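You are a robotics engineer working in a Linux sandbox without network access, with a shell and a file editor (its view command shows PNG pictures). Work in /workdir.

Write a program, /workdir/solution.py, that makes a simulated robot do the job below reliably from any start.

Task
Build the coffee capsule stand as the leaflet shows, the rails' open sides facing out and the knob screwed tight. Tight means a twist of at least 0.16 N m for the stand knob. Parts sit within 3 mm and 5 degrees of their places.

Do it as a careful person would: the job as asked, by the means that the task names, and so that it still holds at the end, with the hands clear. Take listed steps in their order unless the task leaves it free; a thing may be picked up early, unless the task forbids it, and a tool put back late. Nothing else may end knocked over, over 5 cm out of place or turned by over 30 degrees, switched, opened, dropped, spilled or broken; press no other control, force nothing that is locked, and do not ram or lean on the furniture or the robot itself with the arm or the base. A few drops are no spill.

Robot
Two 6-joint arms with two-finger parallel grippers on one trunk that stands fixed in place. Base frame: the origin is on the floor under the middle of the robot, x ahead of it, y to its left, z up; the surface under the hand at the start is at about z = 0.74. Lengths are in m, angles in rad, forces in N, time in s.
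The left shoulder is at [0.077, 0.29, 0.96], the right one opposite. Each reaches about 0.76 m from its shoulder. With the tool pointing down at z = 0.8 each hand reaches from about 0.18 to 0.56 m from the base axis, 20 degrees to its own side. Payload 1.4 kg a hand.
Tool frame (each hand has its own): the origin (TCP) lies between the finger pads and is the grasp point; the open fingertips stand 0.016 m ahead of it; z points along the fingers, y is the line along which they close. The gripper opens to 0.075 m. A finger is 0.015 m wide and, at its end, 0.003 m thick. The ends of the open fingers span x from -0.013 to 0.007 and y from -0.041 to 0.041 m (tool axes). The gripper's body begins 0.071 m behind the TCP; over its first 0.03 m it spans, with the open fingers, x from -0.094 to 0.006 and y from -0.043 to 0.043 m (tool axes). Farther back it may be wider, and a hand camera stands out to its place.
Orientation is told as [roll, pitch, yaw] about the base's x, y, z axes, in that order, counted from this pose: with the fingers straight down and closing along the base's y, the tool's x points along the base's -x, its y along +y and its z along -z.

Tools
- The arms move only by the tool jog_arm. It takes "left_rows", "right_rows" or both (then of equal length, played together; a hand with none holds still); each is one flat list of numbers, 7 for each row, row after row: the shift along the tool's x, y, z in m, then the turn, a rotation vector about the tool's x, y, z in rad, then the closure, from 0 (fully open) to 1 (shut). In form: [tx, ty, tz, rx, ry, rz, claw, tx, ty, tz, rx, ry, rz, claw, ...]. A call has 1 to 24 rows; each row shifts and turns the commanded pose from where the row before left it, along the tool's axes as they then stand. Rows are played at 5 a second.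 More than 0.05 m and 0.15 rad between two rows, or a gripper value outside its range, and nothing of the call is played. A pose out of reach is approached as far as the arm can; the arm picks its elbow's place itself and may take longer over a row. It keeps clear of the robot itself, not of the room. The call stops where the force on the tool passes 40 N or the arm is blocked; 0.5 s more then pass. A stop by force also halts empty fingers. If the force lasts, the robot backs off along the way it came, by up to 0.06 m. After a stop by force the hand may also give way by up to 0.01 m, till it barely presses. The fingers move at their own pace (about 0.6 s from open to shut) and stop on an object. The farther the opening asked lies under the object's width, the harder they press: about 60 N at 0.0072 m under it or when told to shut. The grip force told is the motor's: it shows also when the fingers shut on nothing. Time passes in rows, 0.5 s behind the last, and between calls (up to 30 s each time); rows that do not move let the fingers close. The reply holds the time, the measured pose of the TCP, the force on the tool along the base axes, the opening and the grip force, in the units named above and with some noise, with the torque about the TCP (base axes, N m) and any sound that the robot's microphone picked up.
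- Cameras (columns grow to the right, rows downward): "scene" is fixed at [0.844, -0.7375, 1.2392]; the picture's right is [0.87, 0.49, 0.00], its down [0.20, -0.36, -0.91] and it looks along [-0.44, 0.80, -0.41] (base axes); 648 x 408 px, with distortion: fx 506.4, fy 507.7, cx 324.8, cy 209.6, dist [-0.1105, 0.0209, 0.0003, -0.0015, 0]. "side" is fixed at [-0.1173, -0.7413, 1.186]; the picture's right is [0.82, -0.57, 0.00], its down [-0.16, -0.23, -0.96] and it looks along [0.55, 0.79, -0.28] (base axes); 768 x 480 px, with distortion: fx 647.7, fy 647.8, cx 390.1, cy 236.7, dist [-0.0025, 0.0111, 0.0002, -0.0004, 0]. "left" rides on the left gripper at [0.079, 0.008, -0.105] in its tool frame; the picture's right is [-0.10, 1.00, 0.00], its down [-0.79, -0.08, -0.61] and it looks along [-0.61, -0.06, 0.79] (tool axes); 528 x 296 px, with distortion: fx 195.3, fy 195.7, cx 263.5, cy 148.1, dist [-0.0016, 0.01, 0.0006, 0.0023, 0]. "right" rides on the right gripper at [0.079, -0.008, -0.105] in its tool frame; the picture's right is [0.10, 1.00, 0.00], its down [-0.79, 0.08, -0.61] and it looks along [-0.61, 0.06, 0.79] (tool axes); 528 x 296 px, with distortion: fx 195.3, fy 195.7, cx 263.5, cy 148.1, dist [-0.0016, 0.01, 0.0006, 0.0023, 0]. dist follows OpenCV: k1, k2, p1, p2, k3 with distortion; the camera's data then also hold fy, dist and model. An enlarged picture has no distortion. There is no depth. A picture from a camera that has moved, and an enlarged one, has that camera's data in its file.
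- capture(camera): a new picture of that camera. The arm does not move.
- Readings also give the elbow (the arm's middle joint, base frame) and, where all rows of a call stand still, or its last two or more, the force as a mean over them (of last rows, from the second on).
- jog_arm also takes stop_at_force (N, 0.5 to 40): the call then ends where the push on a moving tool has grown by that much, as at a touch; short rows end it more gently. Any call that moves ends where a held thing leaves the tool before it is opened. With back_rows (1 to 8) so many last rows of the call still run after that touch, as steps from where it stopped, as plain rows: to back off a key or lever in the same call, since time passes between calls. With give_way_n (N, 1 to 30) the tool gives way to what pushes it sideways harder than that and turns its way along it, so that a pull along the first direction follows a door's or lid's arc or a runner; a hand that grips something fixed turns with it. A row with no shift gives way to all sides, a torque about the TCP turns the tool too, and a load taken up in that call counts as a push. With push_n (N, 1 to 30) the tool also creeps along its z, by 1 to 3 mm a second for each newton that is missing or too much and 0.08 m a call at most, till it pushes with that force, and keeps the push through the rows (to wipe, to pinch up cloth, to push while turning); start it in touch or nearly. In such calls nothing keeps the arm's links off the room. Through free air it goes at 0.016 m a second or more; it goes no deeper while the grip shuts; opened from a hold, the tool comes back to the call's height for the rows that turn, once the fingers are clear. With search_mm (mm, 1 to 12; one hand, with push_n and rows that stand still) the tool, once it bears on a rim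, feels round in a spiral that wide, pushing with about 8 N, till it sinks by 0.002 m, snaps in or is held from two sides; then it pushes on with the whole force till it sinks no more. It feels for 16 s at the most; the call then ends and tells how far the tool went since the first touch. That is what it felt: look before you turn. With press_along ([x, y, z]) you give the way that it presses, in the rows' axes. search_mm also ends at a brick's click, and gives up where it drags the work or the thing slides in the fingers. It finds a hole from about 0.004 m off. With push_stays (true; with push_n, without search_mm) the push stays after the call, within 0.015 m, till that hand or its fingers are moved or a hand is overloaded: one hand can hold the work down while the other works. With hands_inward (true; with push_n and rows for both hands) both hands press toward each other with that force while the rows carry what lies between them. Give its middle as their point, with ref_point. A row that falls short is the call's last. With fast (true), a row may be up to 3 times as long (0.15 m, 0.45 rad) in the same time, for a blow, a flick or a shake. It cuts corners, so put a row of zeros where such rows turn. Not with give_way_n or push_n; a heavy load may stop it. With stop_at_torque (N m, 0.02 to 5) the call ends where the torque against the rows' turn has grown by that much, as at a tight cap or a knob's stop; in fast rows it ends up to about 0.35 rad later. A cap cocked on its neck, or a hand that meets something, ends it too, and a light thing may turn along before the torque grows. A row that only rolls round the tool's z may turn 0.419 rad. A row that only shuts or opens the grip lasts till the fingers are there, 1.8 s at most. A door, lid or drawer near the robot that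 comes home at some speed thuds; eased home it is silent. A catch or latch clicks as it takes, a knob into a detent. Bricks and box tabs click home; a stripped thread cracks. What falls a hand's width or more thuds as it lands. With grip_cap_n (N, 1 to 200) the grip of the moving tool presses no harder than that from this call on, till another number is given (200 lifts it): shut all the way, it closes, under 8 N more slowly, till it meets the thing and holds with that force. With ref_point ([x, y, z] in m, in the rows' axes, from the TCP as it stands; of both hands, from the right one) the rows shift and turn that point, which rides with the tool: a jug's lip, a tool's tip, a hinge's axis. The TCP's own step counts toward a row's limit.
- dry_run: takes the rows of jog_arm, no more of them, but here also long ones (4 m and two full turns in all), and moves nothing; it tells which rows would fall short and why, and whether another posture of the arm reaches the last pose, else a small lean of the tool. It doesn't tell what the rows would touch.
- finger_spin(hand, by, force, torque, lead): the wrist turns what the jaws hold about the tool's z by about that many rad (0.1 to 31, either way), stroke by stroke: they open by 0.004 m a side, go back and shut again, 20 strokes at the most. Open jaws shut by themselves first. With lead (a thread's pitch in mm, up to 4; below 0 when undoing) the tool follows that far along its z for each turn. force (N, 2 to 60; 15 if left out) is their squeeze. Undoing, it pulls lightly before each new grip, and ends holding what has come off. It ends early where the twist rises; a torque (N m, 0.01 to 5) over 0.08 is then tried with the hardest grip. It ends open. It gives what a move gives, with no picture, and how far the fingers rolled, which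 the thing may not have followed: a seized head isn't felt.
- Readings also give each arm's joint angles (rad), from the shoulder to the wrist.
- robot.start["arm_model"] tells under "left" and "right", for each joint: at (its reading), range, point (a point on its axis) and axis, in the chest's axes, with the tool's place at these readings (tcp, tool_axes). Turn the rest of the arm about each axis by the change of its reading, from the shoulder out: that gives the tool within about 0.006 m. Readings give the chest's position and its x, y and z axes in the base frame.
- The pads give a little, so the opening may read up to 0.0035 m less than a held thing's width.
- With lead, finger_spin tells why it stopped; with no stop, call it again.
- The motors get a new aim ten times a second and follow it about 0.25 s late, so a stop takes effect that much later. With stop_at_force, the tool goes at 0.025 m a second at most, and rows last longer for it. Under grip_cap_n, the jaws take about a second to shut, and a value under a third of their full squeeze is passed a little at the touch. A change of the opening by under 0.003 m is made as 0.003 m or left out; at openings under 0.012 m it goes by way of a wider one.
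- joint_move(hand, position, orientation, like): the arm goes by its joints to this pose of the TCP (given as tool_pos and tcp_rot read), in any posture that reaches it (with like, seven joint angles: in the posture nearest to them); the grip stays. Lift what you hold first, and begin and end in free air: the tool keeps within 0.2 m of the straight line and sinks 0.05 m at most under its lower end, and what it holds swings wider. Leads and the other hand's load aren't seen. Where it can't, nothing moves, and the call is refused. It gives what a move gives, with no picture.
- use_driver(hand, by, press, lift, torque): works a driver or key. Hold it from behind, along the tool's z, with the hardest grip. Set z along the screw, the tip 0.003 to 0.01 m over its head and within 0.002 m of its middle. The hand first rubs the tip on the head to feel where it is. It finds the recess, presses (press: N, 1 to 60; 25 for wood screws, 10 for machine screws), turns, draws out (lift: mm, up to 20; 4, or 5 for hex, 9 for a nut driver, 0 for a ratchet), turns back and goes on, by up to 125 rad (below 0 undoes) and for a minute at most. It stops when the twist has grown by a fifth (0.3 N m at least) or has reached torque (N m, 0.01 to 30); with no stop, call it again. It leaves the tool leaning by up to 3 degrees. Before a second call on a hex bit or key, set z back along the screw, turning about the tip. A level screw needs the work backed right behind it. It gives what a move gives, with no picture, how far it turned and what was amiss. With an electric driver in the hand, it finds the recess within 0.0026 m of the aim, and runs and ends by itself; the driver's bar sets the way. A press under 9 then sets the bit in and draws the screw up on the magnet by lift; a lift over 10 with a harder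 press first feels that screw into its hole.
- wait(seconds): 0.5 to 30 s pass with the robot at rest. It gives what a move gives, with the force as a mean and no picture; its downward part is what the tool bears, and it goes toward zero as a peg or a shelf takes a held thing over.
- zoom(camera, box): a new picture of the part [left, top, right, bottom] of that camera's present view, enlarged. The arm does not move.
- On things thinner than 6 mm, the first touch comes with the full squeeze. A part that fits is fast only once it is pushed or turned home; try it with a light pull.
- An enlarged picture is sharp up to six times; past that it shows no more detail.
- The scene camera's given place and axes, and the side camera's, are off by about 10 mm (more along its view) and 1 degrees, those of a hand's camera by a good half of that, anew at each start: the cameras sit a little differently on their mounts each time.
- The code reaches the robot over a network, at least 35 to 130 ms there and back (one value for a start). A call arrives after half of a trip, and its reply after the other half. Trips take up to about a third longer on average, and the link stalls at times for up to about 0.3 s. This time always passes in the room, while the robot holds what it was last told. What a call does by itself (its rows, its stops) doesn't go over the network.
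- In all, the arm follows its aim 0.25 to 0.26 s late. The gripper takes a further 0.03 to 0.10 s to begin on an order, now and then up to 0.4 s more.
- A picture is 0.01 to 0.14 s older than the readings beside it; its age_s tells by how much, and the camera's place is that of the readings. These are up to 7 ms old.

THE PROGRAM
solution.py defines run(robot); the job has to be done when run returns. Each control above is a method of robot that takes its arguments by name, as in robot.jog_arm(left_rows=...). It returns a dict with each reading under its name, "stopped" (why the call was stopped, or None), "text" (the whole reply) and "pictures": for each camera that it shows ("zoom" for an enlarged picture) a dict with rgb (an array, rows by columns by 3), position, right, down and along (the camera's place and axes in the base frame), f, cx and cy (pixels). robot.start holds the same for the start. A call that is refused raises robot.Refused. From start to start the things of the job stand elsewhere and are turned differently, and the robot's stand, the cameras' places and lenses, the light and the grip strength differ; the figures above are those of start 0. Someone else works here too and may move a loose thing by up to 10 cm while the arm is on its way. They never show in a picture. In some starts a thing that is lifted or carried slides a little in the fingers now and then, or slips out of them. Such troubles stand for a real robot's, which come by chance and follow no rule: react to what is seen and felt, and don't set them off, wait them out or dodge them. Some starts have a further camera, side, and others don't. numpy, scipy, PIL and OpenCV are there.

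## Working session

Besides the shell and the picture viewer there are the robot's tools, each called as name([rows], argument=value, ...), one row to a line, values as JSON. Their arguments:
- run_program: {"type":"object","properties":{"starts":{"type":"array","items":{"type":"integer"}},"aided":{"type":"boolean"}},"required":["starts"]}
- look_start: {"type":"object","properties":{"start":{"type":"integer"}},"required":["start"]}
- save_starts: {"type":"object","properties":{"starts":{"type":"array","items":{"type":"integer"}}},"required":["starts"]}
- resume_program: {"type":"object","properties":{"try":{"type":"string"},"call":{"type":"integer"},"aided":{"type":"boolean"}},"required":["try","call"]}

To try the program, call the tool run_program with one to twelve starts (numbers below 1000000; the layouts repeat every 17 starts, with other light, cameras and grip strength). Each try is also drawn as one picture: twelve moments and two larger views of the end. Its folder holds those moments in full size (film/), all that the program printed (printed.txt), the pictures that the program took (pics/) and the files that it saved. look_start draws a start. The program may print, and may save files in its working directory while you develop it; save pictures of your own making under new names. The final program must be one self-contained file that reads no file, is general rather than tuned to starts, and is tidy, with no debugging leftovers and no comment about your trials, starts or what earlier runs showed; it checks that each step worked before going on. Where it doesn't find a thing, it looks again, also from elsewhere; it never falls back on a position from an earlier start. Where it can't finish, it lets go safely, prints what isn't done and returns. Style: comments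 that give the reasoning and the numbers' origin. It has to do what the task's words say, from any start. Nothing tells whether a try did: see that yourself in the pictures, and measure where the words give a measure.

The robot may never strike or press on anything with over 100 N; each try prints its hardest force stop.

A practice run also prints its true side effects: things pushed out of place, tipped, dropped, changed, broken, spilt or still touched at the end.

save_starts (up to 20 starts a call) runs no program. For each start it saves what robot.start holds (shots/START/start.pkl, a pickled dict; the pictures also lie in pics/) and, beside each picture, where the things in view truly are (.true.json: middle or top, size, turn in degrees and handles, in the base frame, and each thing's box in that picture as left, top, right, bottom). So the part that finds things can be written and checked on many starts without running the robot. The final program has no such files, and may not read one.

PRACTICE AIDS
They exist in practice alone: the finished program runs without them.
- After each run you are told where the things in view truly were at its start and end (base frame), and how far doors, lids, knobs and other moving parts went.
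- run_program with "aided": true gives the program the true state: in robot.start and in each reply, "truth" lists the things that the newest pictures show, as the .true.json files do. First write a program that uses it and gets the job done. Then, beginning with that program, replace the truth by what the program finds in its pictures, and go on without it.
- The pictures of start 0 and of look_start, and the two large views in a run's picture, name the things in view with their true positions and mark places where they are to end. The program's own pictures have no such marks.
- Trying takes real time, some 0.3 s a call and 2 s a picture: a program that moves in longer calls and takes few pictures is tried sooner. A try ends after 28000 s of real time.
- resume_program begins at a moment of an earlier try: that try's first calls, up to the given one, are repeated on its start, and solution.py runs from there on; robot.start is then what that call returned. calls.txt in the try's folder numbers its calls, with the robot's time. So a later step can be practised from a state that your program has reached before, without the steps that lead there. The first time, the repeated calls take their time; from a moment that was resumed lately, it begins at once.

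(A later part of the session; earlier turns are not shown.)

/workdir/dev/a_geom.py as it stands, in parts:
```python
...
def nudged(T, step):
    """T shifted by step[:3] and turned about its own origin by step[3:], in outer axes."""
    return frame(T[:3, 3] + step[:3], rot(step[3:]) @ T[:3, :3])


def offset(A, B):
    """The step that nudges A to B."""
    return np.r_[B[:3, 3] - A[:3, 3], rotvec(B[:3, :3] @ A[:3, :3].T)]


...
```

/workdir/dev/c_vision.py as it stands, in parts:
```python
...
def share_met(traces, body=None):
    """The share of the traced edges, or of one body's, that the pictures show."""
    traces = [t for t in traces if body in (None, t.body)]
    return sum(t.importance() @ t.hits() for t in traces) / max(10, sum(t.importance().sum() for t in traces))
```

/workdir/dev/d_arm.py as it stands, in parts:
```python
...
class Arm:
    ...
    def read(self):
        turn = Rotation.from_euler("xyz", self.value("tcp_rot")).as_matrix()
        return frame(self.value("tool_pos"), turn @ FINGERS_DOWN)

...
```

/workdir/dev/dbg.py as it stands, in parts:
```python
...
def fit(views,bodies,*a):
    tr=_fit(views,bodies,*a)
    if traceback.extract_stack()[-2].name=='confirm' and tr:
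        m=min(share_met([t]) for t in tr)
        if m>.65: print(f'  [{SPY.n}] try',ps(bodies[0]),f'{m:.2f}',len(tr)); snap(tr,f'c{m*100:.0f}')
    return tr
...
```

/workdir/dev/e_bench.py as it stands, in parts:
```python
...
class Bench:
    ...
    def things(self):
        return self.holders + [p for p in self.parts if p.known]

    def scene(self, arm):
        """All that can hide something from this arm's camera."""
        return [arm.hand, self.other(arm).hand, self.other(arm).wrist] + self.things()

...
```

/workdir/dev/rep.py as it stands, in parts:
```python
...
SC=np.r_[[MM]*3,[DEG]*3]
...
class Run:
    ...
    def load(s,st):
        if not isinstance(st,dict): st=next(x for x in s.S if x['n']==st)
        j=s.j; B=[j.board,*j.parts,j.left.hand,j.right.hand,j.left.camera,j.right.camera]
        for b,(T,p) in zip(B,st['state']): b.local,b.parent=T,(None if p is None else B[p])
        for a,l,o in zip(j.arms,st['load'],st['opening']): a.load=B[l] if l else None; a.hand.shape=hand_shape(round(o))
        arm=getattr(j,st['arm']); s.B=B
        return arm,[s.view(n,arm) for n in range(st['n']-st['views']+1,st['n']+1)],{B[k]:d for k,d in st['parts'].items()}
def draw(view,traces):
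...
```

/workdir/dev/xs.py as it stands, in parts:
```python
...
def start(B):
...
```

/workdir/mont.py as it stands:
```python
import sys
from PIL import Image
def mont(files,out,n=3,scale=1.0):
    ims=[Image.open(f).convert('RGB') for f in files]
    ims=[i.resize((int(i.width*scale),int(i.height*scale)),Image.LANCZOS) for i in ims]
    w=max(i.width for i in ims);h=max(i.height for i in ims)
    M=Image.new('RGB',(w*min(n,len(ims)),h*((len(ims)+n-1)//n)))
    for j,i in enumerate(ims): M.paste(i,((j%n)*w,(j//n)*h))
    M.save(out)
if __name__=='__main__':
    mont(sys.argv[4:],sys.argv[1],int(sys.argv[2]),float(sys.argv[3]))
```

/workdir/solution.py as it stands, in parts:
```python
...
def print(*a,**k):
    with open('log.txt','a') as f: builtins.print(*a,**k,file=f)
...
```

run_program(starts=[52,53,59,61,64,67])

```text
start 52: the program ran to its end; ended at 876 s after 746 calls; force stops 0; side effects: none; picture: runs/022_start52/film.png
truly, at the start (base frame, m): thrust bearing middle [0.355, 0.085, 0.756], turned 68.0 degrees; black stand disc middle [0.241, 0.007, 0.764], turned -177.0 degrees; capsule rail middle [0.428, -0.22, 0.821], turned -90.0 degrees; capsule rail middle [0.428, -0.32, 0.821], turned -90.0 degrees; capsule rail middle [0.328, -0.22, 0.821], turned -90.0 degrees; capsule rail middle [0.328, -0.32, 0.821], turned -90.0 degrees; cream stand disc middle [0.519, 0.2, 0.764], turned 68.0 degrees; stand knob middle [0.277, -0.123, 0.763], turned -122.0 degrees; capsule stand foot middle [0.41, -0.05, 0.845], turned -90.0 degrees; green work board middle [0.38, -0.05, 0.752], turned -90.0 degrees
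truly, at the end (base frame, m): thrust bearing middle [0.41, -0.05, 0.772], turned 26.0 degrees; black stand disc middle [0.41, -0.051, 0.789], turned -99.0 degrees; capsule rail middle [0.417, -0.01, 0.845], turned 169.0 degrees; capsule rail middle [0.404, -0.092, 0.845], turned -9.0 degrees; capsule rail middle [0.451, -0.057, 0.845], turned 81.0 degrees; capsule rail middle [0.369, -0.044, 0.845], turned -100.0 degrees; cream stand disc middle [0.411, -0.051, 0.915], turned -9.0 degrees; stand knob middle [0.41, -0.051, 0.94], turned -96.0 degrees; letter box door of flat 8 middle [0.242, -0.646, 1.007], turned to 0.0 degrees (shut 0.0, open 88.0); letter box lock of flat 7 middle [0.412, -0.66, 0.99], turned to 0.0 degrees (shut 0.0, open 90.0); letter box door of flat 7 middle [0.512, -0.646, 1.007], turned to 0.0 degrees (shut 0.0, open 88.0); letter flap of flat 7 middle [0.512, -0.646, 1.04], turned to -0.0 degrees (shut 0.0, open 80.0); letter box door of flat 5 middle [0.512, -0.646, 1.132], turned to 0.0 degrees (shut 0.0, open 88.0); letter box door of flat 3 middle [0.512, -0.646, 1.257], turned to 0.0 degrees (shut 0.0, open 88.0); capsule stand foot middle [0.41, -0.051, 0.845], turned -91.0 degrees; green work board middle [0.38, -0.05, 0.752], turned -90.0 degrees
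truly, parts that move: letter box door of flat 7 turns from 0 (shut) to 88 (open) degrees: 0 at the start, 0 to 0 on the way, 0 at the end; letter box door of flat 8 turns from 0 (shut) to 88 (open) degrees: 0 at the start, 0 to 0 on the way, 0 at the end; letter flap of flat 8 turns from 0 (shut) to 80 (open) degrees: -0 at the start, -0 to -0 on the way, -0 at the end; letter box door of flat 6 turns from 0 (shut) to 88 (open) degrees: 0 at the start, 0 to 0 on the way, 0 at the end; letter box lock of flat 7 turns from 0 (shut) to 90 (open) degrees: 0 at the start, 0 to 0 on the way, 0 at the end; letter box lock of flat 8 turns from 0 (shut) to 90 (open) degrees: 0 at the start, 0 to 0 on the way, 0 at the end; letter box door of flat 5 turns from 0 (shut) to 88 (open) degrees: 0 at the start, 0 to 0 on the way, 0 at the end; letter box door of flat 3 turns from 0 (shut) to 88 (open) degrees: 0 at the start, 0 to 0 on the way, 0 at the end

start 53: the program ran to its end; ended at 2402 s after 1301 calls; force stops 1, the hardest at 230 N; side effects: cs rail1 is still touched; picture: runs/022_start53/film.png
truly, at the start (base frame, m): thrust bearing middle [0.34, -0.196, 0.756], turned 88.0 degrees; black stand disc middle [0.351, 0.08, 0.764], turned 125.0 degrees; capsule rail middle [0.528, -0.17, 0.821], turned -90.0 degrees; capsule rail middle [0.528, -0.27, 0.821], turned -90.0 degrees; capsule rail middle [0.428, -0.17, 0.821], turned -90.0 degrees; capsule rail middle [0.428, -0.27, 0.821], turned -90.0 degrees; cream stand disc middle [0.516, 0.296, 0.764], turned 145.0 degrees; stand knob middle [0.407, -0.069, 0.763], turned 50.0 degrees; green work board middle [0.48, 0.0, 0.752], turned -90.0 degrees; capsule stand foot middle [0.51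, 0.0, 0.845], turned -90.0 degrees; letter box door of flat 8 middle [0.342, -0.596, 1.007], turned to 0.0 degrees (shut 0.0, open 88.0); letter flap of flat 8 middle [0.342, -0.596, 1.04], turned to -0.0 degrees (shut 0.0, open 80.0); letter box door of flat 6 middle [0.342, -0.596, 1.132], turned to 0.0 degrees (shut 0.0, open 88.0); letter box lock of flat 7 middle [0.512, -0.61, 0.99], turned to 0.0 degrees (shut 0.0, open 90.0)
truly, at the end (base frame, m): thrust bearing middle [0.511, 0.0, 0.772], turned 137.0 degrees; black stand disc middle [0.512, 0.001, 0.789], turned -13.0 degrees; capsule rail middle [0.471, 0.01, 0.845], turned -105.0 degrees; capsule rail middle [0.504, -0.043, 0.864], turned -13.0 degrees; capsule rail middle [0.519, 0.032, 0.846], turned 167.0 degrees; capsule rail middle [0.505, -0.03, 0.846], turned -13.0 degrees; cream stand disc middle [0.516, 0.296, 0.764], turned 145.0 degrees; stand knob middle [0.407, -0.069, 0.763], turned 50.0 degrees; capsule stand foot middle [0.511, 0.0, 0.845], turned -90.0 degrees; green work board middle [0.48, 0.0, 0.752], turned -90.0 degrees; capsule stand leaflet middle [0.761, -0.098, 0.873], turned -90.0 degrees
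truly, parts that move: letter box door of flat 8 turns from 0 (shut) to 88 (open) degrees: 0 at the start, 0 to 0 on the way, 0 at the end; letter flap of flat 8 turns from 0 (shut) to 80 (open) degrees: -0 at the start, -0 to -0 on the way, -0 at the end; letter box door of flat 6 turns from 0 (shut) to 88 (open) degrees: 0 at the start, 0 to 0 on the way, 0 at the end; letter box lock of flat 7 turns from 0 (shut) to 90 (open) degrees: 0 at the start, 0 to 0 on the way, 0 at the end; letter box lock of flat 5 turns from 0 (shut) to 90 (open) degrees: 0 at the start, 0 to 0 on the way, 0 at the end; letter box lock of flat 8 turns from 0 (shut) to 90 (open) degrees: 0 at the start, 0 to 0 on the way, 0 at the end; letter box lock of flat 6 turns from 0 (shut) to 90 (open) degrees: 0 at the start, 0 to 0 on the way, 0 at the end; letter box door of flat 7 turns from 0 (shut) to 88 (open) degrees: 0 at the start, 0 to 0 on the way, 0 at the end

start 59: the program ran to its end; ended at 778 s after 674 calls; force stops 0; side effects: none; picture: runs/022_start59/film.png
truly, at the start (base frame, m): thrust bearing middle [0.327, -0.037, 0.756], turned 162.0 degrees; black stand disc middle [0.426, 0.264, 0.764], turned 10.0 degrees; capsule rail middle [0.528, -0.22, 0.821], turned -90.0 degrees; capsule rail middle [0.528, -0.32, 0.821], turned -90.0 degrees; capsule rail middle [0.428, -0.22, 0.821], turned -90.0 degrees; capsule rail middle [0.428, -0.32, 0.821], turned -90.0 degrees; cream stand disc middle [0.622, 0.115, 0.764], turned 35.0 degrees; stand knob middle [0.372, 0.05, 0.763], turned -14.0 degrees; letter box lock of flat 8 middle [0.242, -0.66, 0.99], turned to 0.0 degrees (shut 0.0, open 90.0); letter box door of flat 8 middle [0.342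, -0.646, 1.007], turned to 0.0 degrees (shut 0.0, open 88.0); letter box lock of flat 6 middle [0.242, -0.66, 1.115], turned to 0.0 degrees (shut 0.0, open 90.0); letter box door of flat 6 middle [0.342, -0.646, 1.132], turned to 0.0 degrees (shut 0.0, open 88.0); letter box door of flat 7 middle [0.612, -0.646, 1.007], turned to 0.0 degrees (shut 0.0, open 88.0); letter box lock of flat 3 middle [0.512, -0.66, 1.24], turned to 0.0 degrees (shut 0.0, open 90.0); letter box door of flat 5 middle [0.612, -0.646, 1.132], turned to 0.0 degrees (shut 0.0, open 88.0)
truly, at the end (base frame, m): thrust bearing middle [0.51, -0.049, 0.772], turned 143.0 degrees; black stand disc middle [0.51, -0.05, 0.789], turned 75.0 degrees; capsule rail middle [0.521, -0.01, 0.845], turned 165.0 degrees; capsule rail middle [0.499, -0.09, 0.845], turned -15.0 degrees; capsule rail middle [0.55, -0.061, 0.845], turned 74.0 degrees; capsule rail middle [0.47, -0.038, 0.845], turned -106.0 degrees; cream stand disc middle [0.51, -0.05, 0.915], turned -15.0 degrees; stand knob middle [0.51, -0.05, 0.94], turned -37.0 degrees; letter box door of flat 8 middle [0.342, -0.646, 1.007], turned to 0.0 degrees (shut 0.0, open 88.0); letter flap of flat 8 middle [0.342, -0.646, 1.04], turned to -0.0 degrees (shut 0.0, open 80.0); letter box lock of flat 8 middle [0.242, -0.66, 0.99], turned to 0.0 degrees (shut 0.0, open 90.0); letter box door of flat 6 middle [0.342, -0.646, 1.132], turned to 0.0 degrees (shut 0.0, open 88.0); letter box lock of flat 6 middle [0.242, -0.66, 1.115], turned to 0.0 degrees (shut 0.0, open 90.0); letter box door of flat 7 middle [0.612, -0.646, 1.007], turned to 0.0 degrees (shut 0.0, open 88.0); letter flap of flat 7 middle [0.612, -0.646, 1.04], turned to -0.0 degrees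 (shut 0.0, open 80.0); letter box lock of flat 3 middle [0.512, -0.66, 1.24], turned to 0.0 degrees (shut 0.0, open 90.0)
truly, parts that move: letter box lock of flat 8 turns from 0 (shut) to 90 (open) degrees: 0 at the start, 0 to 0 on the way, 0 at the end; letter box door of flat 8 turns from 0 (shut) to 88 (open) degrees: 0 at the start, 0 to 0 on the way, 0 at the end; letter box lock of flat 6 turns from 0 (shut) to 90 (open) degrees: 0 at the start, 0 to 0 on the way, 0 at the end; letter box door of flat 6 turns from 0 (shut) to 88 (open) degrees: 0 at the start, 0 to 0 on the way, 0 at the end; letter box door of flat 7 turns from 0 (shut) to 88 (open) degrees: 0 at the start, 0 to 0 on the way, 0 at the end; letter box lock of flat 3 turns from 0 (shut) to 90 (open) degrees: 0 at the start, 0 to 0 on the way, 0 at the end; letter box door of flat 5 turns from 0 (shut) to 88 (open) degrees: 0 at the start, 0 to 0 on the way, 0 at the end; letter flap of flat 8 turns from 0 (shut) to 80 (open) degrees: -0 at the start, -0 to -0 on the way, -0 at the end

start 61: the program ran to its end; ended at 917 s after 767 calls; force stops 0; side effects: none; picture: runs/022_start61/film.png
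truly, at the start (base frame, m): thrust bearing middle [0.322, 0.198, 0.756], turned 167.0 degrees; black stand disc middle [0.267, 0.381, 0.764], turned -20.0 degrees; capsule rail middle [0.428, -0.12, 0.821], turned -90.0 degrees; capsule rail middle [0.428, -0.22, 0.821], turned -90.0 degrees; capsule rail middle [0.328, -0.12, 0.821], turned -90.0 degrees; capsule rail middle [0.328, -0.22, 0.821], turned -90.0 degrees; cream stand disc middle [0.466, 0.351, 0.764], turned -83.0 degrees; stand knob middle [0.304, 0.051, 0.763], turned 35.0 degrees; capsule stand foot middle [0.41, 0.05, 0.845], turned -90.0 degrees; green work board middle [0.38, 0.05, 0.752], turned -90.0 degrees; capsule stand leaflet middle [0.697, 0.108, 0.873], turned -100.0 degrees
truly, at the end (base frame, m): thrust bearing middle [0.41, 0.049, 0.772], turned 133.0 degrees; black stand disc middle [0.41, 0.049, 0.789], turned -10.0 degrees; capsule rail middle [0.418, 0.09, 0.845], turned 168.0 degrees; capsule rail middle [0.403, 0.008, 0.845], turned -11.0 degrees; capsule rail middle [0.451, 0.042, 0.845], turned 80.0 degrees; capsule rail middle [0.369, 0.056, 0.845], turned -102.0 degrees; cream stand disc middle [0.411, 0.049, 0.915], turned -100.0 degrees; stand knob middle [0.411, 0.05, 0.94], turned -10.0 degrees; letter box door of flat 8 middle [0.242, -0.546, 1.007], turned to 0.0 degrees (shut 0.0, open 88.0); letter box lock of flat 7 middle [0.412, -0.56, 0.99], turned to 0.0 degrees (shut 0.0, open 90.0); letter box door of flat 7 middle [0.512, -0.546, 1.007], turned to 0.0 degrees (shut 0.0, open 88.0); letter flap of flat 7 middle [0.512, -0.546, 1.04], turned to -0.0 degrees (shut 0.0, open 80.0); letter box door of flat 5 middle [0.512, -0.546, 1.132], turned to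 0.0 degrees (shut 0.0, open 88.0)
truly, parts that move: letter box door of flat 7 turns from 0 (shut) to 88 (open) degrees: 0 at the start, 0 to 0 on the way, 0 at the end; letter flap of flat 7 turns from 0 (shut) to 80 (open) degrees: -0 at the start, -0 to -0 on the way, -0 at the end; letter box door of flat 5 turns from 0 (shut) to 88 (open) degrees: 0 at the start, 0 to 0 on the way, 0 at the end; letter box door of flat 8 turns from 0 (shut) to 88 (open) degrees: 0 at the start, 0 to 0 on the way, 0 at the end; letter flap of flat 8 turns from 0 (shut) to 80 (open) degrees: -0 at the start, -0 to -0 on the way, -0 at the end; letter box door of flat 6 turns from 0 (shut) to 88 (open) degrees: 0 at the start, 0 to 0 on the way, 0 at the end; letter box lock of flat 8 turns from 0 (shut) to 90 (open) degrees: 0 at the start, 0 to 0 on the way, 0 at the end; letter box lock of flat 7 turns from 0 (shut) to 90 (open) degrees: 0 at the start, 0 to 0 on the way, 0 at the end

start 64: the program ran to its end; ended at 770 s after 661 calls; force stops 0; side effects: none; picture: runs/022_start64/film.png
truly, at the start (base frame, m): thrust bearing middle [0.337, 0.142, 0.756], turned -14.0 degrees; black stand disc middle [0.38, 0.319, 0.764], turned 106.0 degrees; capsule rail middle [0.528, -0.07, 0.821], turned -90.0 degrees; capsule rail middle [0.528, -0.17, 0.821], turned -90.0 degrees; capsule rail middle [0.428, -0.07, 0.821], turned -90.0 degrees; capsule rail middle [0.428, -0.17, 0.821], turned -90.0 degrees; cream stand disc middle [0.572, 0.271, 0.764], turned -37.0 degrees; stand knob middle [0.373, 0.065, 0.763], turned -55.0 degrees; capsule stand foot middle [0.51, 0.1, 0.845], turned -90.0 degrees; green work board middle [0.48, 0.1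, 0.752], turned -90.0 degrees; letter box door of flat 8 middle [0.342, -0.496, 1.007], turned to 0.0 degrees (shut 0.0, open 88.0); letter flap of flat 8 middle [0.342, -0.496, 1.04], turned to -0.0 degrees (shut 0.0, open 80.0)
truly, at the end (base frame, m): thrust bearing middle [0.51, 0.1, 0.772], turned 9.0 degrees; black stand disc middle [0.51, 0.1, 0.789], turned -95.0 degrees; capsule rail middle [0.514, 0.141, 0.845], turned 175.0 degrees; capsule rail middle [0.506, 0.058, 0.845], turned -5.0 degrees; capsule rail middle [0.551, 0.096, 0.845], turned 85.0 degrees; capsule rail middle [0.468, 0.103, 0.845], turned -96.0 degrees; cream stand disc middle [0.51, 0.1, 0.915], turned -95.0 degrees; stand knob middle [0.51, 0.1, 0.94], turned -61.0 degrees; letter box door of flat 8 middle [0.342, -0.496, 1.007], turned to 0.0 degrees (shut 0.0, open 88.0); letter flap of flat 8 middle [0.342, -0.496, 1.04], turned to -0.0 degrees (shut 0.0, open 80.0); letter box lock of flat 8 middle [0.242, -0.51, 0.99], turned to 0.0 degrees (shut 0.0, open 90.0); letter box door of flat 6 middle [0.342, -0.496, 1.132], turned to 0.0 degrees (shut 0.0, open 88.0); letter box lock of flat 7 middle [0.512, -0.51, 0.99], turned to 0.0 degrees (shut 0.0, open 90.0); letter box door of flat 7 middle [0.612, -0.496, 1.007], turned to 0.0 degrees (shut 0.0, open 88.0); letter flap of flat 7 middle [0.612, -0.496, 1.04], turned to -0.0 degrees (shut 0.0, open 80.0); letter box door of flat 5 middle [0.612, -0.496, 1.132], turned to 0.0 degrees (shut 0.0, open 88.0)
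truly, parts that move: letter box door of flat 8 turns from 0 (shut) to 88 (open) degrees: 0 at the start, 0 to 0 on the way, 0 at the end; letter flap of flat 8 turns from 0 (shut) to 80 (open) degrees: -0 at the start, -0 to -0 on the way, -0 at the end; letter box lock of flat 8 turns from 0 (shut) to 90 (open) degrees: 0 at the start, 0 to 0 on the way, 0 at the end; letter box door of flat 6 turns from 0 (shut) to 88 (open) degrees: 0 at the start, 0 to 0 on the way, 0 at the end; letter box door of flat 7 turns from 0 (shut) to 88 (open) degrees: 0 at the start, 0 to 0 on the way, 0 at the end; letter box lock of flat 7 turns from 0 (shut) to 90 (open) degrees: 0 at the start, 0 to 0 on the way, 0 at the end; letter box lock of flat 5 turns from 0 (shut) to 90 (open) degrees: 0 at the start, 0 to 0 on the way, 0 at the end; letter flap of flat 7 turns from 0 (shut) to 80 (open) degrees: -0 at the start, -0 to -0 on the way, -0 at the end

start 67: the program ran to its end; ended at 787 s after 683 calls; force stops 0; side effects: none; picture: runs/022_start67/film.png
truly, at the start (base frame, m): thrust bearing middle [0.483, -0.167, 0.756], turned 165.0 degrees; black stand disc middle [0.347, 0.203, 0.764], turned 88.0 degrees; capsule rail middle [0.528, -0.22, 0.821], turned -90.0 degrees; capsule rail middle [0.528, -0.32, 0.821], turned -90.0 degrees; capsule rail middle [0.428, -0.22, 0.821], turned -90.0 degrees; capsule rail middle [0.428, -0.32, 0.821], turned -90.0 degrees; cream stand disc middle [0.348, 0.031, 0.764], turned 8.0 degrees; stand knob middle [0.399, -0.127, 0.763], turned -141.0 degrees; green work board middle [0.48, -0.05, 0.752], turned -90.0 degrees; capsule stand foot middle [0.51, -0.05, 0.845], turned -90.0 degrees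; letter box door of flat 8 middle [0.342, -0.646, 1.007], turned to 0.0 degrees (shut 0.0, open 88.0); letter flap of flat 8 middle [0.342, -0.646, 1.04], turned to -0.0 degrees (shut 0.0, open 80.0); letter box door of flat 6 middle [0.342, -0.646, 1.132], turned to 0.0 degrees (shut 0.0, open 88.0); letter box lock of flat 8 middle [0.242, -0.66, 0.99], turned to 0.0 degrees (shut 0.0, open 90.0); letter flap of flat 6 middle [0.342, -0.646, 1.165], turned to -0.0 degrees (shut 0.0, open 80.0)
truly, at the end (base frame, m): thrust bearing middle [0.511, -0.049, 0.772], turned -171.0 degrees; black stand disc middle [0.511, -0.049, 0.789], turned 163.0 degrees; capsule rail middle [0.523, -0.009, 0.845], turned 161.0 degrees; capsule rail middle [0.499, -0.089, 0.845], turned -17.0 degrees; capsule rail middle [0.551, -0.061, 0.845], turned 71.0 degrees; capsule rail middle [0.471, -0.037, 0.845], turned -109.0 degrees; cream stand disc middle [0.511, -0.049, 0.915], turned -17.0 degrees; stand knob middle [0.511, -0.05, 0.94], turned -113.0 degrees; letter box door of flat 8 middle [0.342, -0.646, 1.007], turned to 0.0 degrees (shut 0.0, open 88.0); letter flap of flat 8 middle [0.342, -0.646, 1.04], turned to -0.0 degrees (shut 0.0, open 80.0); letter box lock of flat 8 middle [0.242, -0.66, 0.99], turned to 0.0 degrees (shut 0.0, open 90.0); letter box door of flat 6 middle [0.342, -0.646, 1.132], turned to 0.0 degrees (shut 0.0, open 88.0); letter flap of flat 6 middle [0.342, -0.646, 1.165], turned to -0.0 degrees (shut 0.0, open 80.0); letter box lock of flat 7 middle [0.512, -0.66, 0.99], turned to 0.0 degrees (shut 0.0, open 90.0); letter box lock of flat 5 middle [0.512, -0.66, 1.115], turned to 0.0 degrees (shut 0.0, open 90.0); letter box door of flat 7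 middle [0.612, -0.646, 1.007], turned to 0.0 degrees (shut 0.0, open 88.0)
truly, parts that move: letter box door of flat 8 turns from 0 (shut) to 88 (open) degrees: 0 at the start, 0 to 0 on the way, 0 at the end; letter flap of flat 8 turns from 0 (shut) to 80 (open) degrees: -0 at the start, -0 to -0 on the way, -0 at the end; letter box door of flat 6 turns from 0 (shut) to 88 (open) degrees: 0 at the start, 0 to 0 on the way, 0 at the end; letter box lock of flat 8 turns from 0 (shut) to 90 (open) degrees: 0 at the start, 0 to 0 on the way, 0 at the end; letter flap of flat 6 turns from 0 (shut) to 80 (open) degrees: -0 at the start, -0 to -0 on the way, -0 at the end; letter box lock of flat 6 turns from 0 (shut) to 90 (open) degrees: 0 at the start, 0 to 0 on the way, 0 at the end; letter box lock of flat 7 turns from 0 (shut) to 90 (open) degrees: 0 at the start, 0 to 0 on the way, 0 at the end; letter box lock of flat 5 turns from 0 (shut) to 90 (open) degrees: 0 at the start, 0 to 0 on the way, 0 at the end
```

```bash
cd /workdir; ./lg2 022 150 24
```

```text
== 022_start52 0 be103 bl154 ra204 ra258 ra306 ra349 st372 cr424 kn745 
[372] stand_up . (4s)
[668] tighten 0.01 friction 0.05 
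[738] tighten 0.29 friction 0.05 
The stand is built; the knob took 0.29 N m.
== 022_start53 0 st55 be113 bl163 ra212 ra264 ra310 ra355 st391 ra653 ra759 ra786 st816 ra1168 
[50] TROUBLE the bearing is not where it should be sight<grasp<mount
 [377] stopped in row 3 (left hand): the force on the tool passed its limit at 230 N (the readings are from after the stop); the commanded pose is now
[377] TROUBLE the left arm stopped: stopped in row 3 (left hand): the force on the tool passed its limit at 230 N (the readings are from after the sto
Trying again: the left arm stopped: stopped in row 3 (left hand): the force on the tool passed its limit at 230 N (the readings are from after the sto
[385] TROUBLE the rail is not in its seat inspect<recover<build
[563] swivel lean 31 pad [-0.7 -0.2 10.7] (3s)
[705] swivel lean 30 pad [ 5.2 -0. 30. ] (2s)
[812] TROUBLE the rail is not in its seat inspect<bring_slot_round<make_reachable<mount
[1228] swivel lean 32 pad [ 5.3 -0. 38.2] (2s)
ABORT
== 022_start59 0 be83 bl138 ra190 ra240 ra288 ra336 st360 cr411 kn673 
[360] stand_up . (3s)
[666] tighten 0.28 friction 0.05 
The stand is built; the knob took 0.28 N m.
== 022_start61 0 be100 bl150 ra200 ra251 ra303 ra346 st368 st391 cr438 st481 kn766 
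[368] stand_up . (3s)
[391] stand_up . (3s)
[458] TROUBLE no clear way for the right arm route<travel<carry<mount
[759] tighten 0.29 friction 0.05 
The stand is built; the knob took 0.29 N m.
== 022_start64 0 be85 bl134 ra180 ra229 ra274 ra323 st344 cr388 kn660 
[344] stand_up . (3s)
[652] tighten 0.31 friction 0.05 
The stand is built; the knob took 0.31 N m.
== 022_start67 0 be84 bl133 ra185 ra234 ra288 ra332 st351 cr414 kn682 
[351] stand_up . (4s)
[675] tighten 0.28 friction 0.05 
The stand is built; the knob took 0.28 N m.
```

```bash
cd /workdir; ./rng 022_start53 350 392 200; ls runs/022_start53/d | awk '$0>="0350" && $0<="0392"' | tr '\n' ' '; cd runs/022_start53/d; python3 /workdir/mont.py /workdir/v/a.png 2 0.9 $(ls | awk '$0>="0355" && $0<="0386"')
```

```text
 [353] look r 2.0/0.3 foot:91(1.1/0.0) black:97(0.5/1.1) rail:90 rail:30 rail:75 rail:88
 [355] look r 0.2/0.0 foot:90(0.1/0.0) black:99(0.1/0.7) rail:92(0.6/1.5) rail:89(8.9/9.0) rail:91(0.2/1.8) rail:96(1.4/1.6)
[355] sits rail True [-0.5 -0.3 -0.1 -0.3 -0.1 -1.4]
[355] sits rail True [-1.4 -8.8 -0.8 8.9 -1.4 0.5]
[355] sits rail True [-0. 0.2 -0.1 0.1 -0. -1.8]
[355] sits rail True [1.2 0.4 -0.6 0.1 -0.2 -1.6]
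[355] inspect rail [502.9 -41.4 845.9] tilt 0.2 yaw 80 
 [360] look l 4.6/0.7 board:61 foot:76(0.8/0.0) rail:32 rail:39 rail:31 rail:25
 [360] look l 0.4/0.1 board:60 foot:75(1.2/0.0) rail:36 rail:40 rail:39 rail:27
 [360] look l 0.9/0.3 board:60 foot:70(0.5/0.0) rail:33 rail:41 rail:48 rail:28
 [365] look l 1.0/0.2 board:61 foot:83(0.6/0.0) rail:53 rail:36 rail:34 rail:43
 [365] look l 0.4/0.1 board:62 foot:81(0.3/0.0) rail:53 rail:40 rail:48 rail:43
 [365] look l 0.2/0.1 board:62 foot:83(0.2/0.0) rail:45 rail:39 rail:48 rail:43
 [377] stopped in row 3 (left hand): the force on the tool passed its limit at 230 N (the readings are from after the stop); the commanded pose is now the measured one
[377] TROUBLE the left arm stopped: stopped in row 3 (left hand): the force on the tool passed its limit at 230 N (the readings are from after the stop); the commanded pose is now the measured one pla
 [383] look l 4.1/0.6 foot:55(2.5/0.0) black:63(0.3/1.6) rail:41 rail:34 rail:53 rail:91
 [383] look l 0.1/0.0 foot:56(0.1/0.0) black:63(0.1/0.0) rail:43 rail:37 rail:52 rail:92
 [383] look l 0.0/0.0 foot:56(0.0/0.0) black:63(0.1/0.0) rail:41 rail:36 rail:52 rail:91
 [385] look l 0.2/0.0 foot:61(0.1/0.0) black:66(0.0/0.8) rail:97(8.8/9.2) rail:52(1.9/21.6) rail:43(3.2/5.6) rail:94(0.7/0.5)
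 [385] look l 0.1/0.0 foot:59(0.2/0.0) black:67(0.0/0.8) rail:96(0.6/0.8) rail:43(6.7/12.9) rail:33(2.5/5.9) rail:94(0.3/0.6)
 [385] look l 0.1/0.0 foot:59(0.1/0.0) black:68(0.0/1.1) rail:96(0.5/1.0) rail:54(7.0/13.4) rail:34(1.0/1.5) rail:92(0.6/0.8)
[385] sits rail True [-8.6 1.5 -0.8 -1.6 -9.1 0.3]
[385] sits rail True [0.2 0.7 0.1 -0.2 -0.1 -0.5]
[385] TROUBLE the rail is not in its seat inspect<recover<build
 [389] look l 0.8/0.2 foot:61(0.2/0.0) black:76(0.2/0.4) rail:98 rail:92
 [389] look l 0.1/0.0 foot:62(0.0/0.0) black:75(0.2/0.0) rail:97 rail:90
 [389] look l 0.0/0.0 foot:62(0.0/0.0) black:75(0.1/0.0) rail:97 rail:92
 [391] look l 0.6/0.1 foot:80(0.2/0.0) black:83(0.1/0.1) rail:96(0.5/0.4) rail:95(0.3/0.6)
[391] sits rail True [-8.4 1. -0.7 -1.5 -9.3 0. ]
[391] sits rail True [0.2 0.3 -0. 0.1 -0. -0.6]
[391] inspect stand 
0353.png 0355.png 0360.png 0365.png 0383.png 0385.png 0389.png 0391.png 
```

View /workdir/v/a.png

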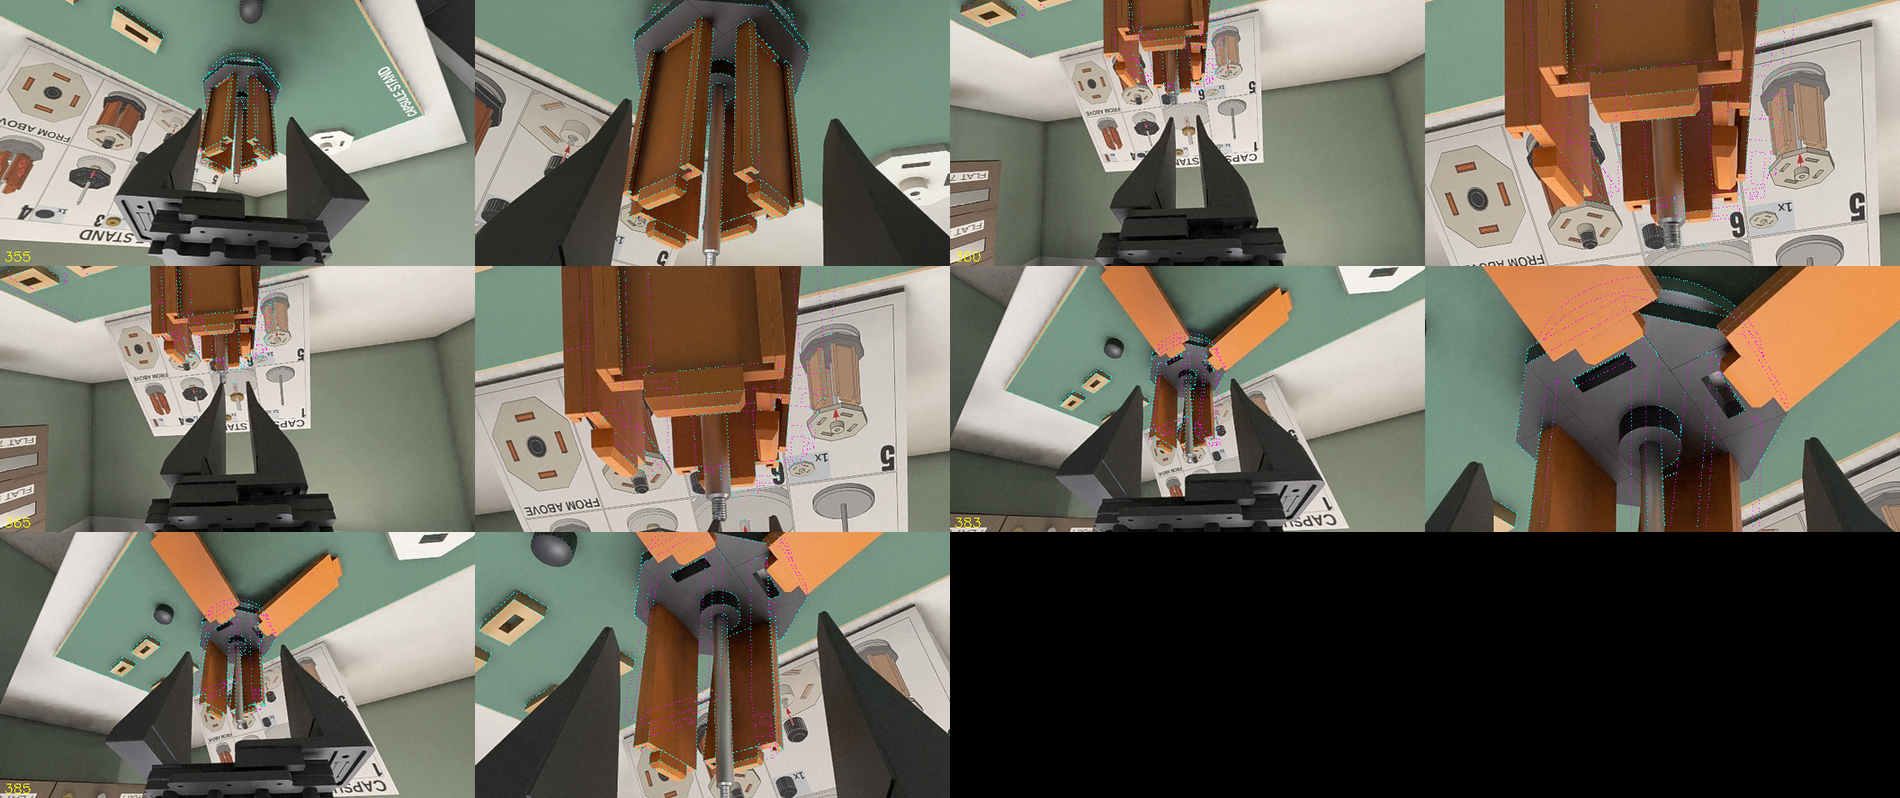

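```bash
cd /workdir; sed -n '356,379p' runs/022_start53/calls.txt | tr '\n' ';'; cat > peek.py <<'E'
import numpy as np, cv2
def run(robot):
    X=np.array([0.51,0,0.9]); ims=[]
    print({k:v for k,v in robot.start.items() if k.startswith('left')})
    for cam in ('scene','side'):
        try: p=robot.capture(camera=cam)['pictures'][cam]
        except robot.Refused: continue
        R=np.array([p['right'],p['down'],p['along']]); c=R@(X-p['position'])
        u,v=p['cx']+p['f']*c[0]/c[2],p['cy']+p['f']*c[1]/c[2]; r=0.11*p['f']/c[2]
        ims.append(cv2.resize(robot.zoom(camera=cam,box=[max(0,u-r),max(0,v-r),u+r,v+r])['pictures']['zoom']['rgb'],(500,500)))
    ims.append(cv2.resize(robot.zoom(camera='left',box=[150,20,370,240])['pictures']['zoom']['rgb'],(500,500)))
    cv2.imwrite('look.png',np.hstack(ims)[...,::-1])
E
cp peek.py solution.py
```

```text
356 371.9 s jog_arm;357 375.0 s jog_arm;358 378.6 s jog_arm;359 378.7 s zoom;360 378.9 s zoom;361 380.7 s jog_arm;362 381.6 s jog_arm;363 382.8 s jog_arm;364 382.9 s zoom;365 383.1 s zoom;366 385.3 s jog_arm;367 386.4 s jog_arm;368 387.4 s jog_arm;369 388.5 s jog_arm;370 389.5 s jog_arm;371 390.6 s jog_arm;372 391.6 s jog_arm;373 392.9 s jog_arm;374 393.9 s jog_arm;375 395.0 s jog_arm;376 396.2 s jog_arm;377 397.9 s jog_arm;378 399.7 s jog_arm;379 401.7 s jog_arm;
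```

resume_program(try="022_start53", call=376)

```text
start 53: the program ran to its end; ended at 397 s after 5 calls; force stops 0; side effects: cs foot is still touched; picture: runs/023_start53/film.png
truly, at the start (base frame, m): thrust bearing middle [0.34, -0.196, 0.756], turned 88.0 degrees; black stand disc middle [0.351, 0.08, 0.764], turned 125.0 degrees; capsule rail middle [0.528, -0.17, 0.821], turned -90.0 degrees; capsule rail middle [0.528, -0.27, 0.821], turned -90.0 degrees; capsule rail middle [0.428, -0.17, 0.821], turned -90.0 degrees; capsule rail middle [0.428, -0.27, 0.821], turned -90.0 degrees; cream stand disc middle [0.516, 0.296, 0.764], turned 145.0 degrees; stand knob middle [0.407, -0.069, 0.763], turned 50.0 degrees; green work board middle [0.48, 0.0, 0.752], turned -90.0 degrees; capsule stand foot middle [0.51, 0.0, 0.845], turned -90.0 degrees; letter box door of flat 8 middle [0.342, -0.596, 1.007], turned to 0.0 degrees (shut 0.0, open 88.0); letter flap of flat 8 middle [0.342, -0.596, 1.04], turned to -0.0 degrees (shut 0.0, open 80.0); letter box door of flat 6 middle [0.342, -0.596, 1.132], turned to 0.0 degrees (shut 0.0, open 88.0); letter box lock of flat 7 middle [0.512, -0.61, 0.99], turned to 0.0 degrees (shut 0.0, open 90.0)
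truly, at the end (base frame, m): thrust bearing middle [0.513, -0.003, 0.78], turned 142.0 degrees; black stand disc middle [0.516, -0.004, 0.797], turned -100.0 degrees; capsule rail middle [0.528, 0.023, 0.854], turned 170.0 degrees; capsule rail middle [0.516, -0.049, 0.85], turned -11.0 degrees; capsule rail middle [0.564, -0.015, 0.847], turned 79.0 degrees; capsule rail middle [0.487, -0.002, 0.857], turned -101.0 degrees; cream stand disc middle [0.516, 0.296, 0.764], turned 145.0 degrees; stand knob middle [0.407, -0.069, 0.763], turned 50.0 degrees; capsule stand foot middle [0.522, -0.008, 0.852], turned -90.0 degrees; letter box door of flat 8 middle [0.342, -0.596, 1.007], turned to 0.0 degrees (shut 0.0, open 88.0); letter flap of flat 8 middle [0.342, -0.596, 1.04], turned to -0.0 degrees (shut 0.0, open 80.0); green work board middle [0.48, 0.0, 0.752], turned -90.0 degrees; letter box door of flat 6 middle [0.342, -0.596, 1.132], turned to 0.0 degrees (shut 0.0, open 88.0); capsule stand leaflet middle [0.761, -0.098, 0.873], turned -90.0 degrees; letter box lock of flat 7 middle [0.512, -0.61, 0.99], turned to 0.0 degrees (shut 0.0, open 90.0); letter box lock of flat 5 middle [0.512, -0.61, 1.115], turned to 0.0 degrees (shut 0.0, open 90.0)
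truly, parts that move: letter box door of flat 8 turns from 0 (shut) to 88 (open) degrees: 0 at the start, 0 to 0 on the way, 0 at the end; letter flap of flat 8 turns from 0 (shut) to 80 (open) degrees: -0 at the start, -0 to -0 on the way, -0 at the end; letter box door of flat 6 turns from 0 (shut) to 88 (open) degrees: 0 at the start, 0 to 0 on the way, 0 at the end; letter box lock of flat 7 turns from 0 (shut) to 90 (open) degrees: 0 at the start, 0 to 0 on the way, 0 at the end; letter box lock of flat 5 turns from 0 (shut) to 90 (open) degrees: 0 at the start, 0 to 0 on the way, 0 at the end; letter box door of flat 7 turns from 0 (shut) to 88 (open) degrees: 0 at the start, 0 to 0 on the way, 0 at the end; letter flap of flat 7 turns from 0 (shut) to 80 (open) degrees: -0 at the start, -0 to -0 on the way, -0 at the end; letter box door of flat 5 turns from 0 (shut) to 88 (open) degrees: 0 at the start, 0 to 0 on the way, 0 at the end
{'left_tool_pos': [0.5152, 0.0015, 0.9411], 'left_tcp_rot': [-0.045, -0.841, -0.121], 'left_ft_force': [-8.8, 4.0, 28.8], 'left_torque': [-0.18, -0.06, -0.17], 'left_grip_width': 0.0183, 'left_finger_force': 0.0, 'left_joint angles': [0.658, 0.55, 0.0, 1.452, 0.356, 1.92, 0.372], 'left_elbow': [0.1851, 0.2029, 1.185], "left joints allow a turn about the tool's z of": [2.443, -1.571]}
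```

View /workdir/runs/023_start53/look.png

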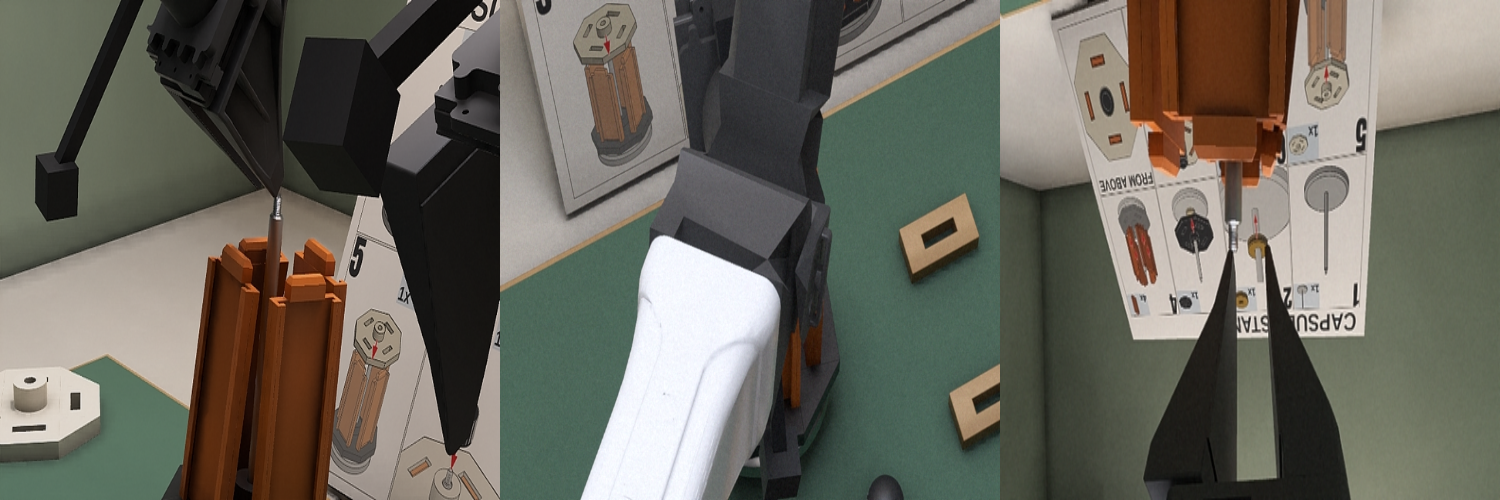

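```bash
cd /workdir; cat dev/rep.py; grep "look l\|first_fix\|find_mount" runs/022_start53/log.txt | sed 's/  */ /g' | cut -c1-130 | head -12; for r in 52 59 61 64 67; do grep -B14 -m1 stand_up runs/022_start$r/log.txt | grep look | sed 's/  */ /g' | cut -c1-130 | grep -v "black" | tail -3; done
```

```text
"""replay of recorded states"""
import pickle,glob,json,time,sys,os
exec(''.join(open(f).read() for f in sorted(glob.glob('/workdir/dev/[a-h]_*.py'))))
np.set_printoptions(precision=1,suppress=True,linewidth=200)
SC=np.r_[[MM]*3,[DEG]*3]
class R: start=pickle.load(open('/workdir/shots/1/start.pkl','rb'))
class Run:
    def __init__(s,name):
        s.d='/workdir/runs/'+name; s.S=[]; f=open(s.d+'/states.pkl','rb')
        while True:
            try: s.S.append(pickle.load(f))
            except EOFError: break
        s.P=dict(zip([int(l.split()[0]) for l in open(s.d+'/calls.txt') if 'zoom' in l],sorted(glob.glob(s.d+'/pics/*_zoom.png'),key=lambda p:int(os.path.basename(p).split('_')[0]))))
        s.j=Job(R)
    def view(s,n,arm):
        f=s.P[n]; p=json.load(open(f[:-3]+'json')); p['rgb']=np.ascontiguousarray(cv2.imread(f)[...,::-1]); return View(p,arm.camera)
    def load(s,st):
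        if not isinstance(st,dict): st=next(x for x in s.S if x['n']==st)
        j=s.j; B=[j.board,*j.parts,j.left.hand,j.right.hand,j.left.camera,j.right.camera]
        for b,(T,p) in zip(B,st['state']): b.local,b.parent=T,(None if p is None else B[p])
        for a,l,o in zip(j.arms,st['load'],st['opening']): a.load=B[l] if l else None; a.hand.shape=hand_shape(round(o))
        arm=getattr(j,st['arm']); s.B=B
        return arm,[s.view(n,arm) for n in range(st['n']-st['views']+1,st['n']+1)],{B[k]:d for k,d in st['parts'].items()}
def draw(view,traces):
    im=(255*(view.rgb/255.)**.8).astype(np.uint8)
    for t in traces:
        if t.view is view:
            for p,h in zip(t.pixels,t.hits()):
                x,y=np.round(p).astype(int)
                if 0<=x<im.shape[1] and 0<=y<im.shape[0]: im[y,x]=(0,255,255) if h else (255,0,255)
    return im
[5] find_mount True [ 4.2 4.6 -1.3 0.5 -0.2 -0.3] 
[6] first_fix True [-50. 2.6 -1.3 0.8 -1.7 -0.9] mat [ 94. 127. 109.] 
 [8] look l 4.9/1.0 board:89
 [10] look l 1.0/0.5 board:86
[13] find_mount True [ 3.1 -4.4 -8.1 0.6 0.1 -0.3] 
[14] first_fix True [-0.5 -4.1 -1.3 -1.4 -0. -1.3] mat [107. 143.5 121. ] 
 [32] look l 1.0/0.3 board:95
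 [39] look l 2.5/0.3 board:81
 [360] look l 4.6/0.7 board:61 foot:76(0.8/0.0) rail:32 rail:39 rail:31 rail:25
 [360] look l 0.4/0.1 board:60 foot:75(1.2/0.0) rail:36 rail:40 rail:39 rail:27
 [360] look l 0.9/0.3 board:60 foot:70(0.5/0.0) rail:33 rail:41 rail:48 rail:28
 [365] look l 1.0/0.2 board:61 foot:83(0.6/0.0) rail:53 rail:36 rail:34 rail:43
 [358] look r 1.1/0.2 board:100 foot:77(1.0/0.0) rail:85 rail:59 rail:74 rail:83
 [358] look r 0.3/0.0 board:100 foot:78(0.3/0.0) rail:86 rail:57 rail:77 rail:83
 [358] look r 0.1/0.0 board:100 foot:79(0.1/0.0) rail:86 rail:57 rail:75 rail:84
 [341] look l 2.1/0.3 board:100 foot:98(1.1/0.0) rail:89 rail:84 rail:74 rail:98
 [346] look l 0.7/0.2 board:100 foot:98(0.2/0.0) rail:87 rail:83 rail:82 rail:97
 [351] look l 0.7/0.4 board:100 foot:99(1.5/0.0) rail:56 rail:87 rail:87 rail:96
 [328] look l 0.5/0.1 board:100 foot:96(0.8/0.0) rail:63 rail:82 rail:90 rail:87
 [342] look l 1.0/0.4 board:100 foot:81(0.9/0.0) rail:72 rail:74 rail:81 rail:83
 [342] look l 0.2/0.0 board:100 foot:83(0.2/0.0) rail:68 rail:73 rail:80 rail:82
 [342] look l 0.1/0.0 board:100 foot:83(0.1/0.0) rail:66 rail:75 rail:80 rail:84
```

```bash
cd /workdir; cat > /tmp/o.py <<'E'
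exec(open('/workdir/dev/rep.py').read())
r=Run('022_start53'); j=r.j; out=[]
for n in (8,10,32,39,360,383):
    st=next(x for x in r.S if x['n']==n); arm,views,parts=r.load(st); step,doubt=st['err']; P=nudged(st['read'],step)
    print(n,'doubt',doubt/SC)
    for marks,reach in (([j.board,*j.holders],(8,5,3,2)),([j.board,*j.holders],(20,14,8,5,3,2)),([j.board,*j.things()],(20,14,8,5,3,2))):
        arm.hand.local=P; tr=fit(views[:1],marks,j.scene(arm),{arm.hand:(P,doubt)},reach)
        print('   %.2f %.2f'%(share_met(tr),share_met(tr,j.board)),offset(P,arm.pose)/SC)
        if len(reach)==4 or (n==360 and len(marks)>5): out.append(draw(views[0],tr))
cv2.imwrite('v/a.png',np.vstack([np.hstack(out[:3]),np.hstack(out[3:6])])[...,::-1])
E
python3 /tmp/o.py
```

```text
8 doubt [1.6 1.5 1.3 0.5 0.5 0.3]
   0.78 0.89 [ 4.7 -0.9 -0.5 -0.5  0.7 -0.4]
   0.90 0.89 [ 3.  -0.5 -0.4 -0.5  0.5 -0.8]
   0.86 0.89 [ 2.8 -0.6 -0.1 -0.5  0.5 -0.8]
10 doubt [1.8 2.  1.3 0.5 0.5 0.3]
   0.91 0.87 [-0.4 -0.7 -0.6 -0.3  0.1 -0.4]
   0.91 0.88 [-5.6 -1.8  0.9 -0.1 -0.2 -0.2]
   0.91 0.88 [-5.6 -1.8  0.9 -0.1 -0.2 -0.1]
32 doubt [0.9 1.  0.9 0.3 0.3 0.2]
   0.95 0.95 [-0.4  0.4  0.8  0.2  0.1  0.1]
   0.92 0.86 [ 1.9  0.5  0.4  0.3  0.1 -0.3]
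   0.93 0.95 [ 0.1 -0.1  1.3  0.3  0.3  0.1]
39 doubt [0.9 1.1 1.  0.3 0.3 0.3]
   0.83 0.78 [ 0.3 -1.4 -1.1  0.   0.3 -0.2]
   0.93 0.89 [-2.5  0.4  1.2  0.1  0.3 -0.2]
   0.90 0.89 [-3.8 -1.4  2.1  0.3  0.3 -0. ]
360 doubt [2.2 1.4 1.5 0.4 0.3 0.3]
   0.60 0.47 [ 1.1 -1.3  0.8  0.2  0.2 -0.3]
   1.00 1.00 [ 1.2  2.  -1.3  1.  -0.1  0.3]
   0.71 0.99 [-1.8  1.9  2.5  1.4  0.1  0.8]
383 doubt [1.1 1.  1.  0.3 0.3 0.3]
   0.99 1.00 [-0.3  1.8  1.9  0.4 -0.3  0.2]
   0.99 1.00 [-0.3  1.8  1.9  0.4 -0.3  0.2]
   0.66 1.00 [-0.3  5.1  2.3  0.3 -0.3  0.2]
```

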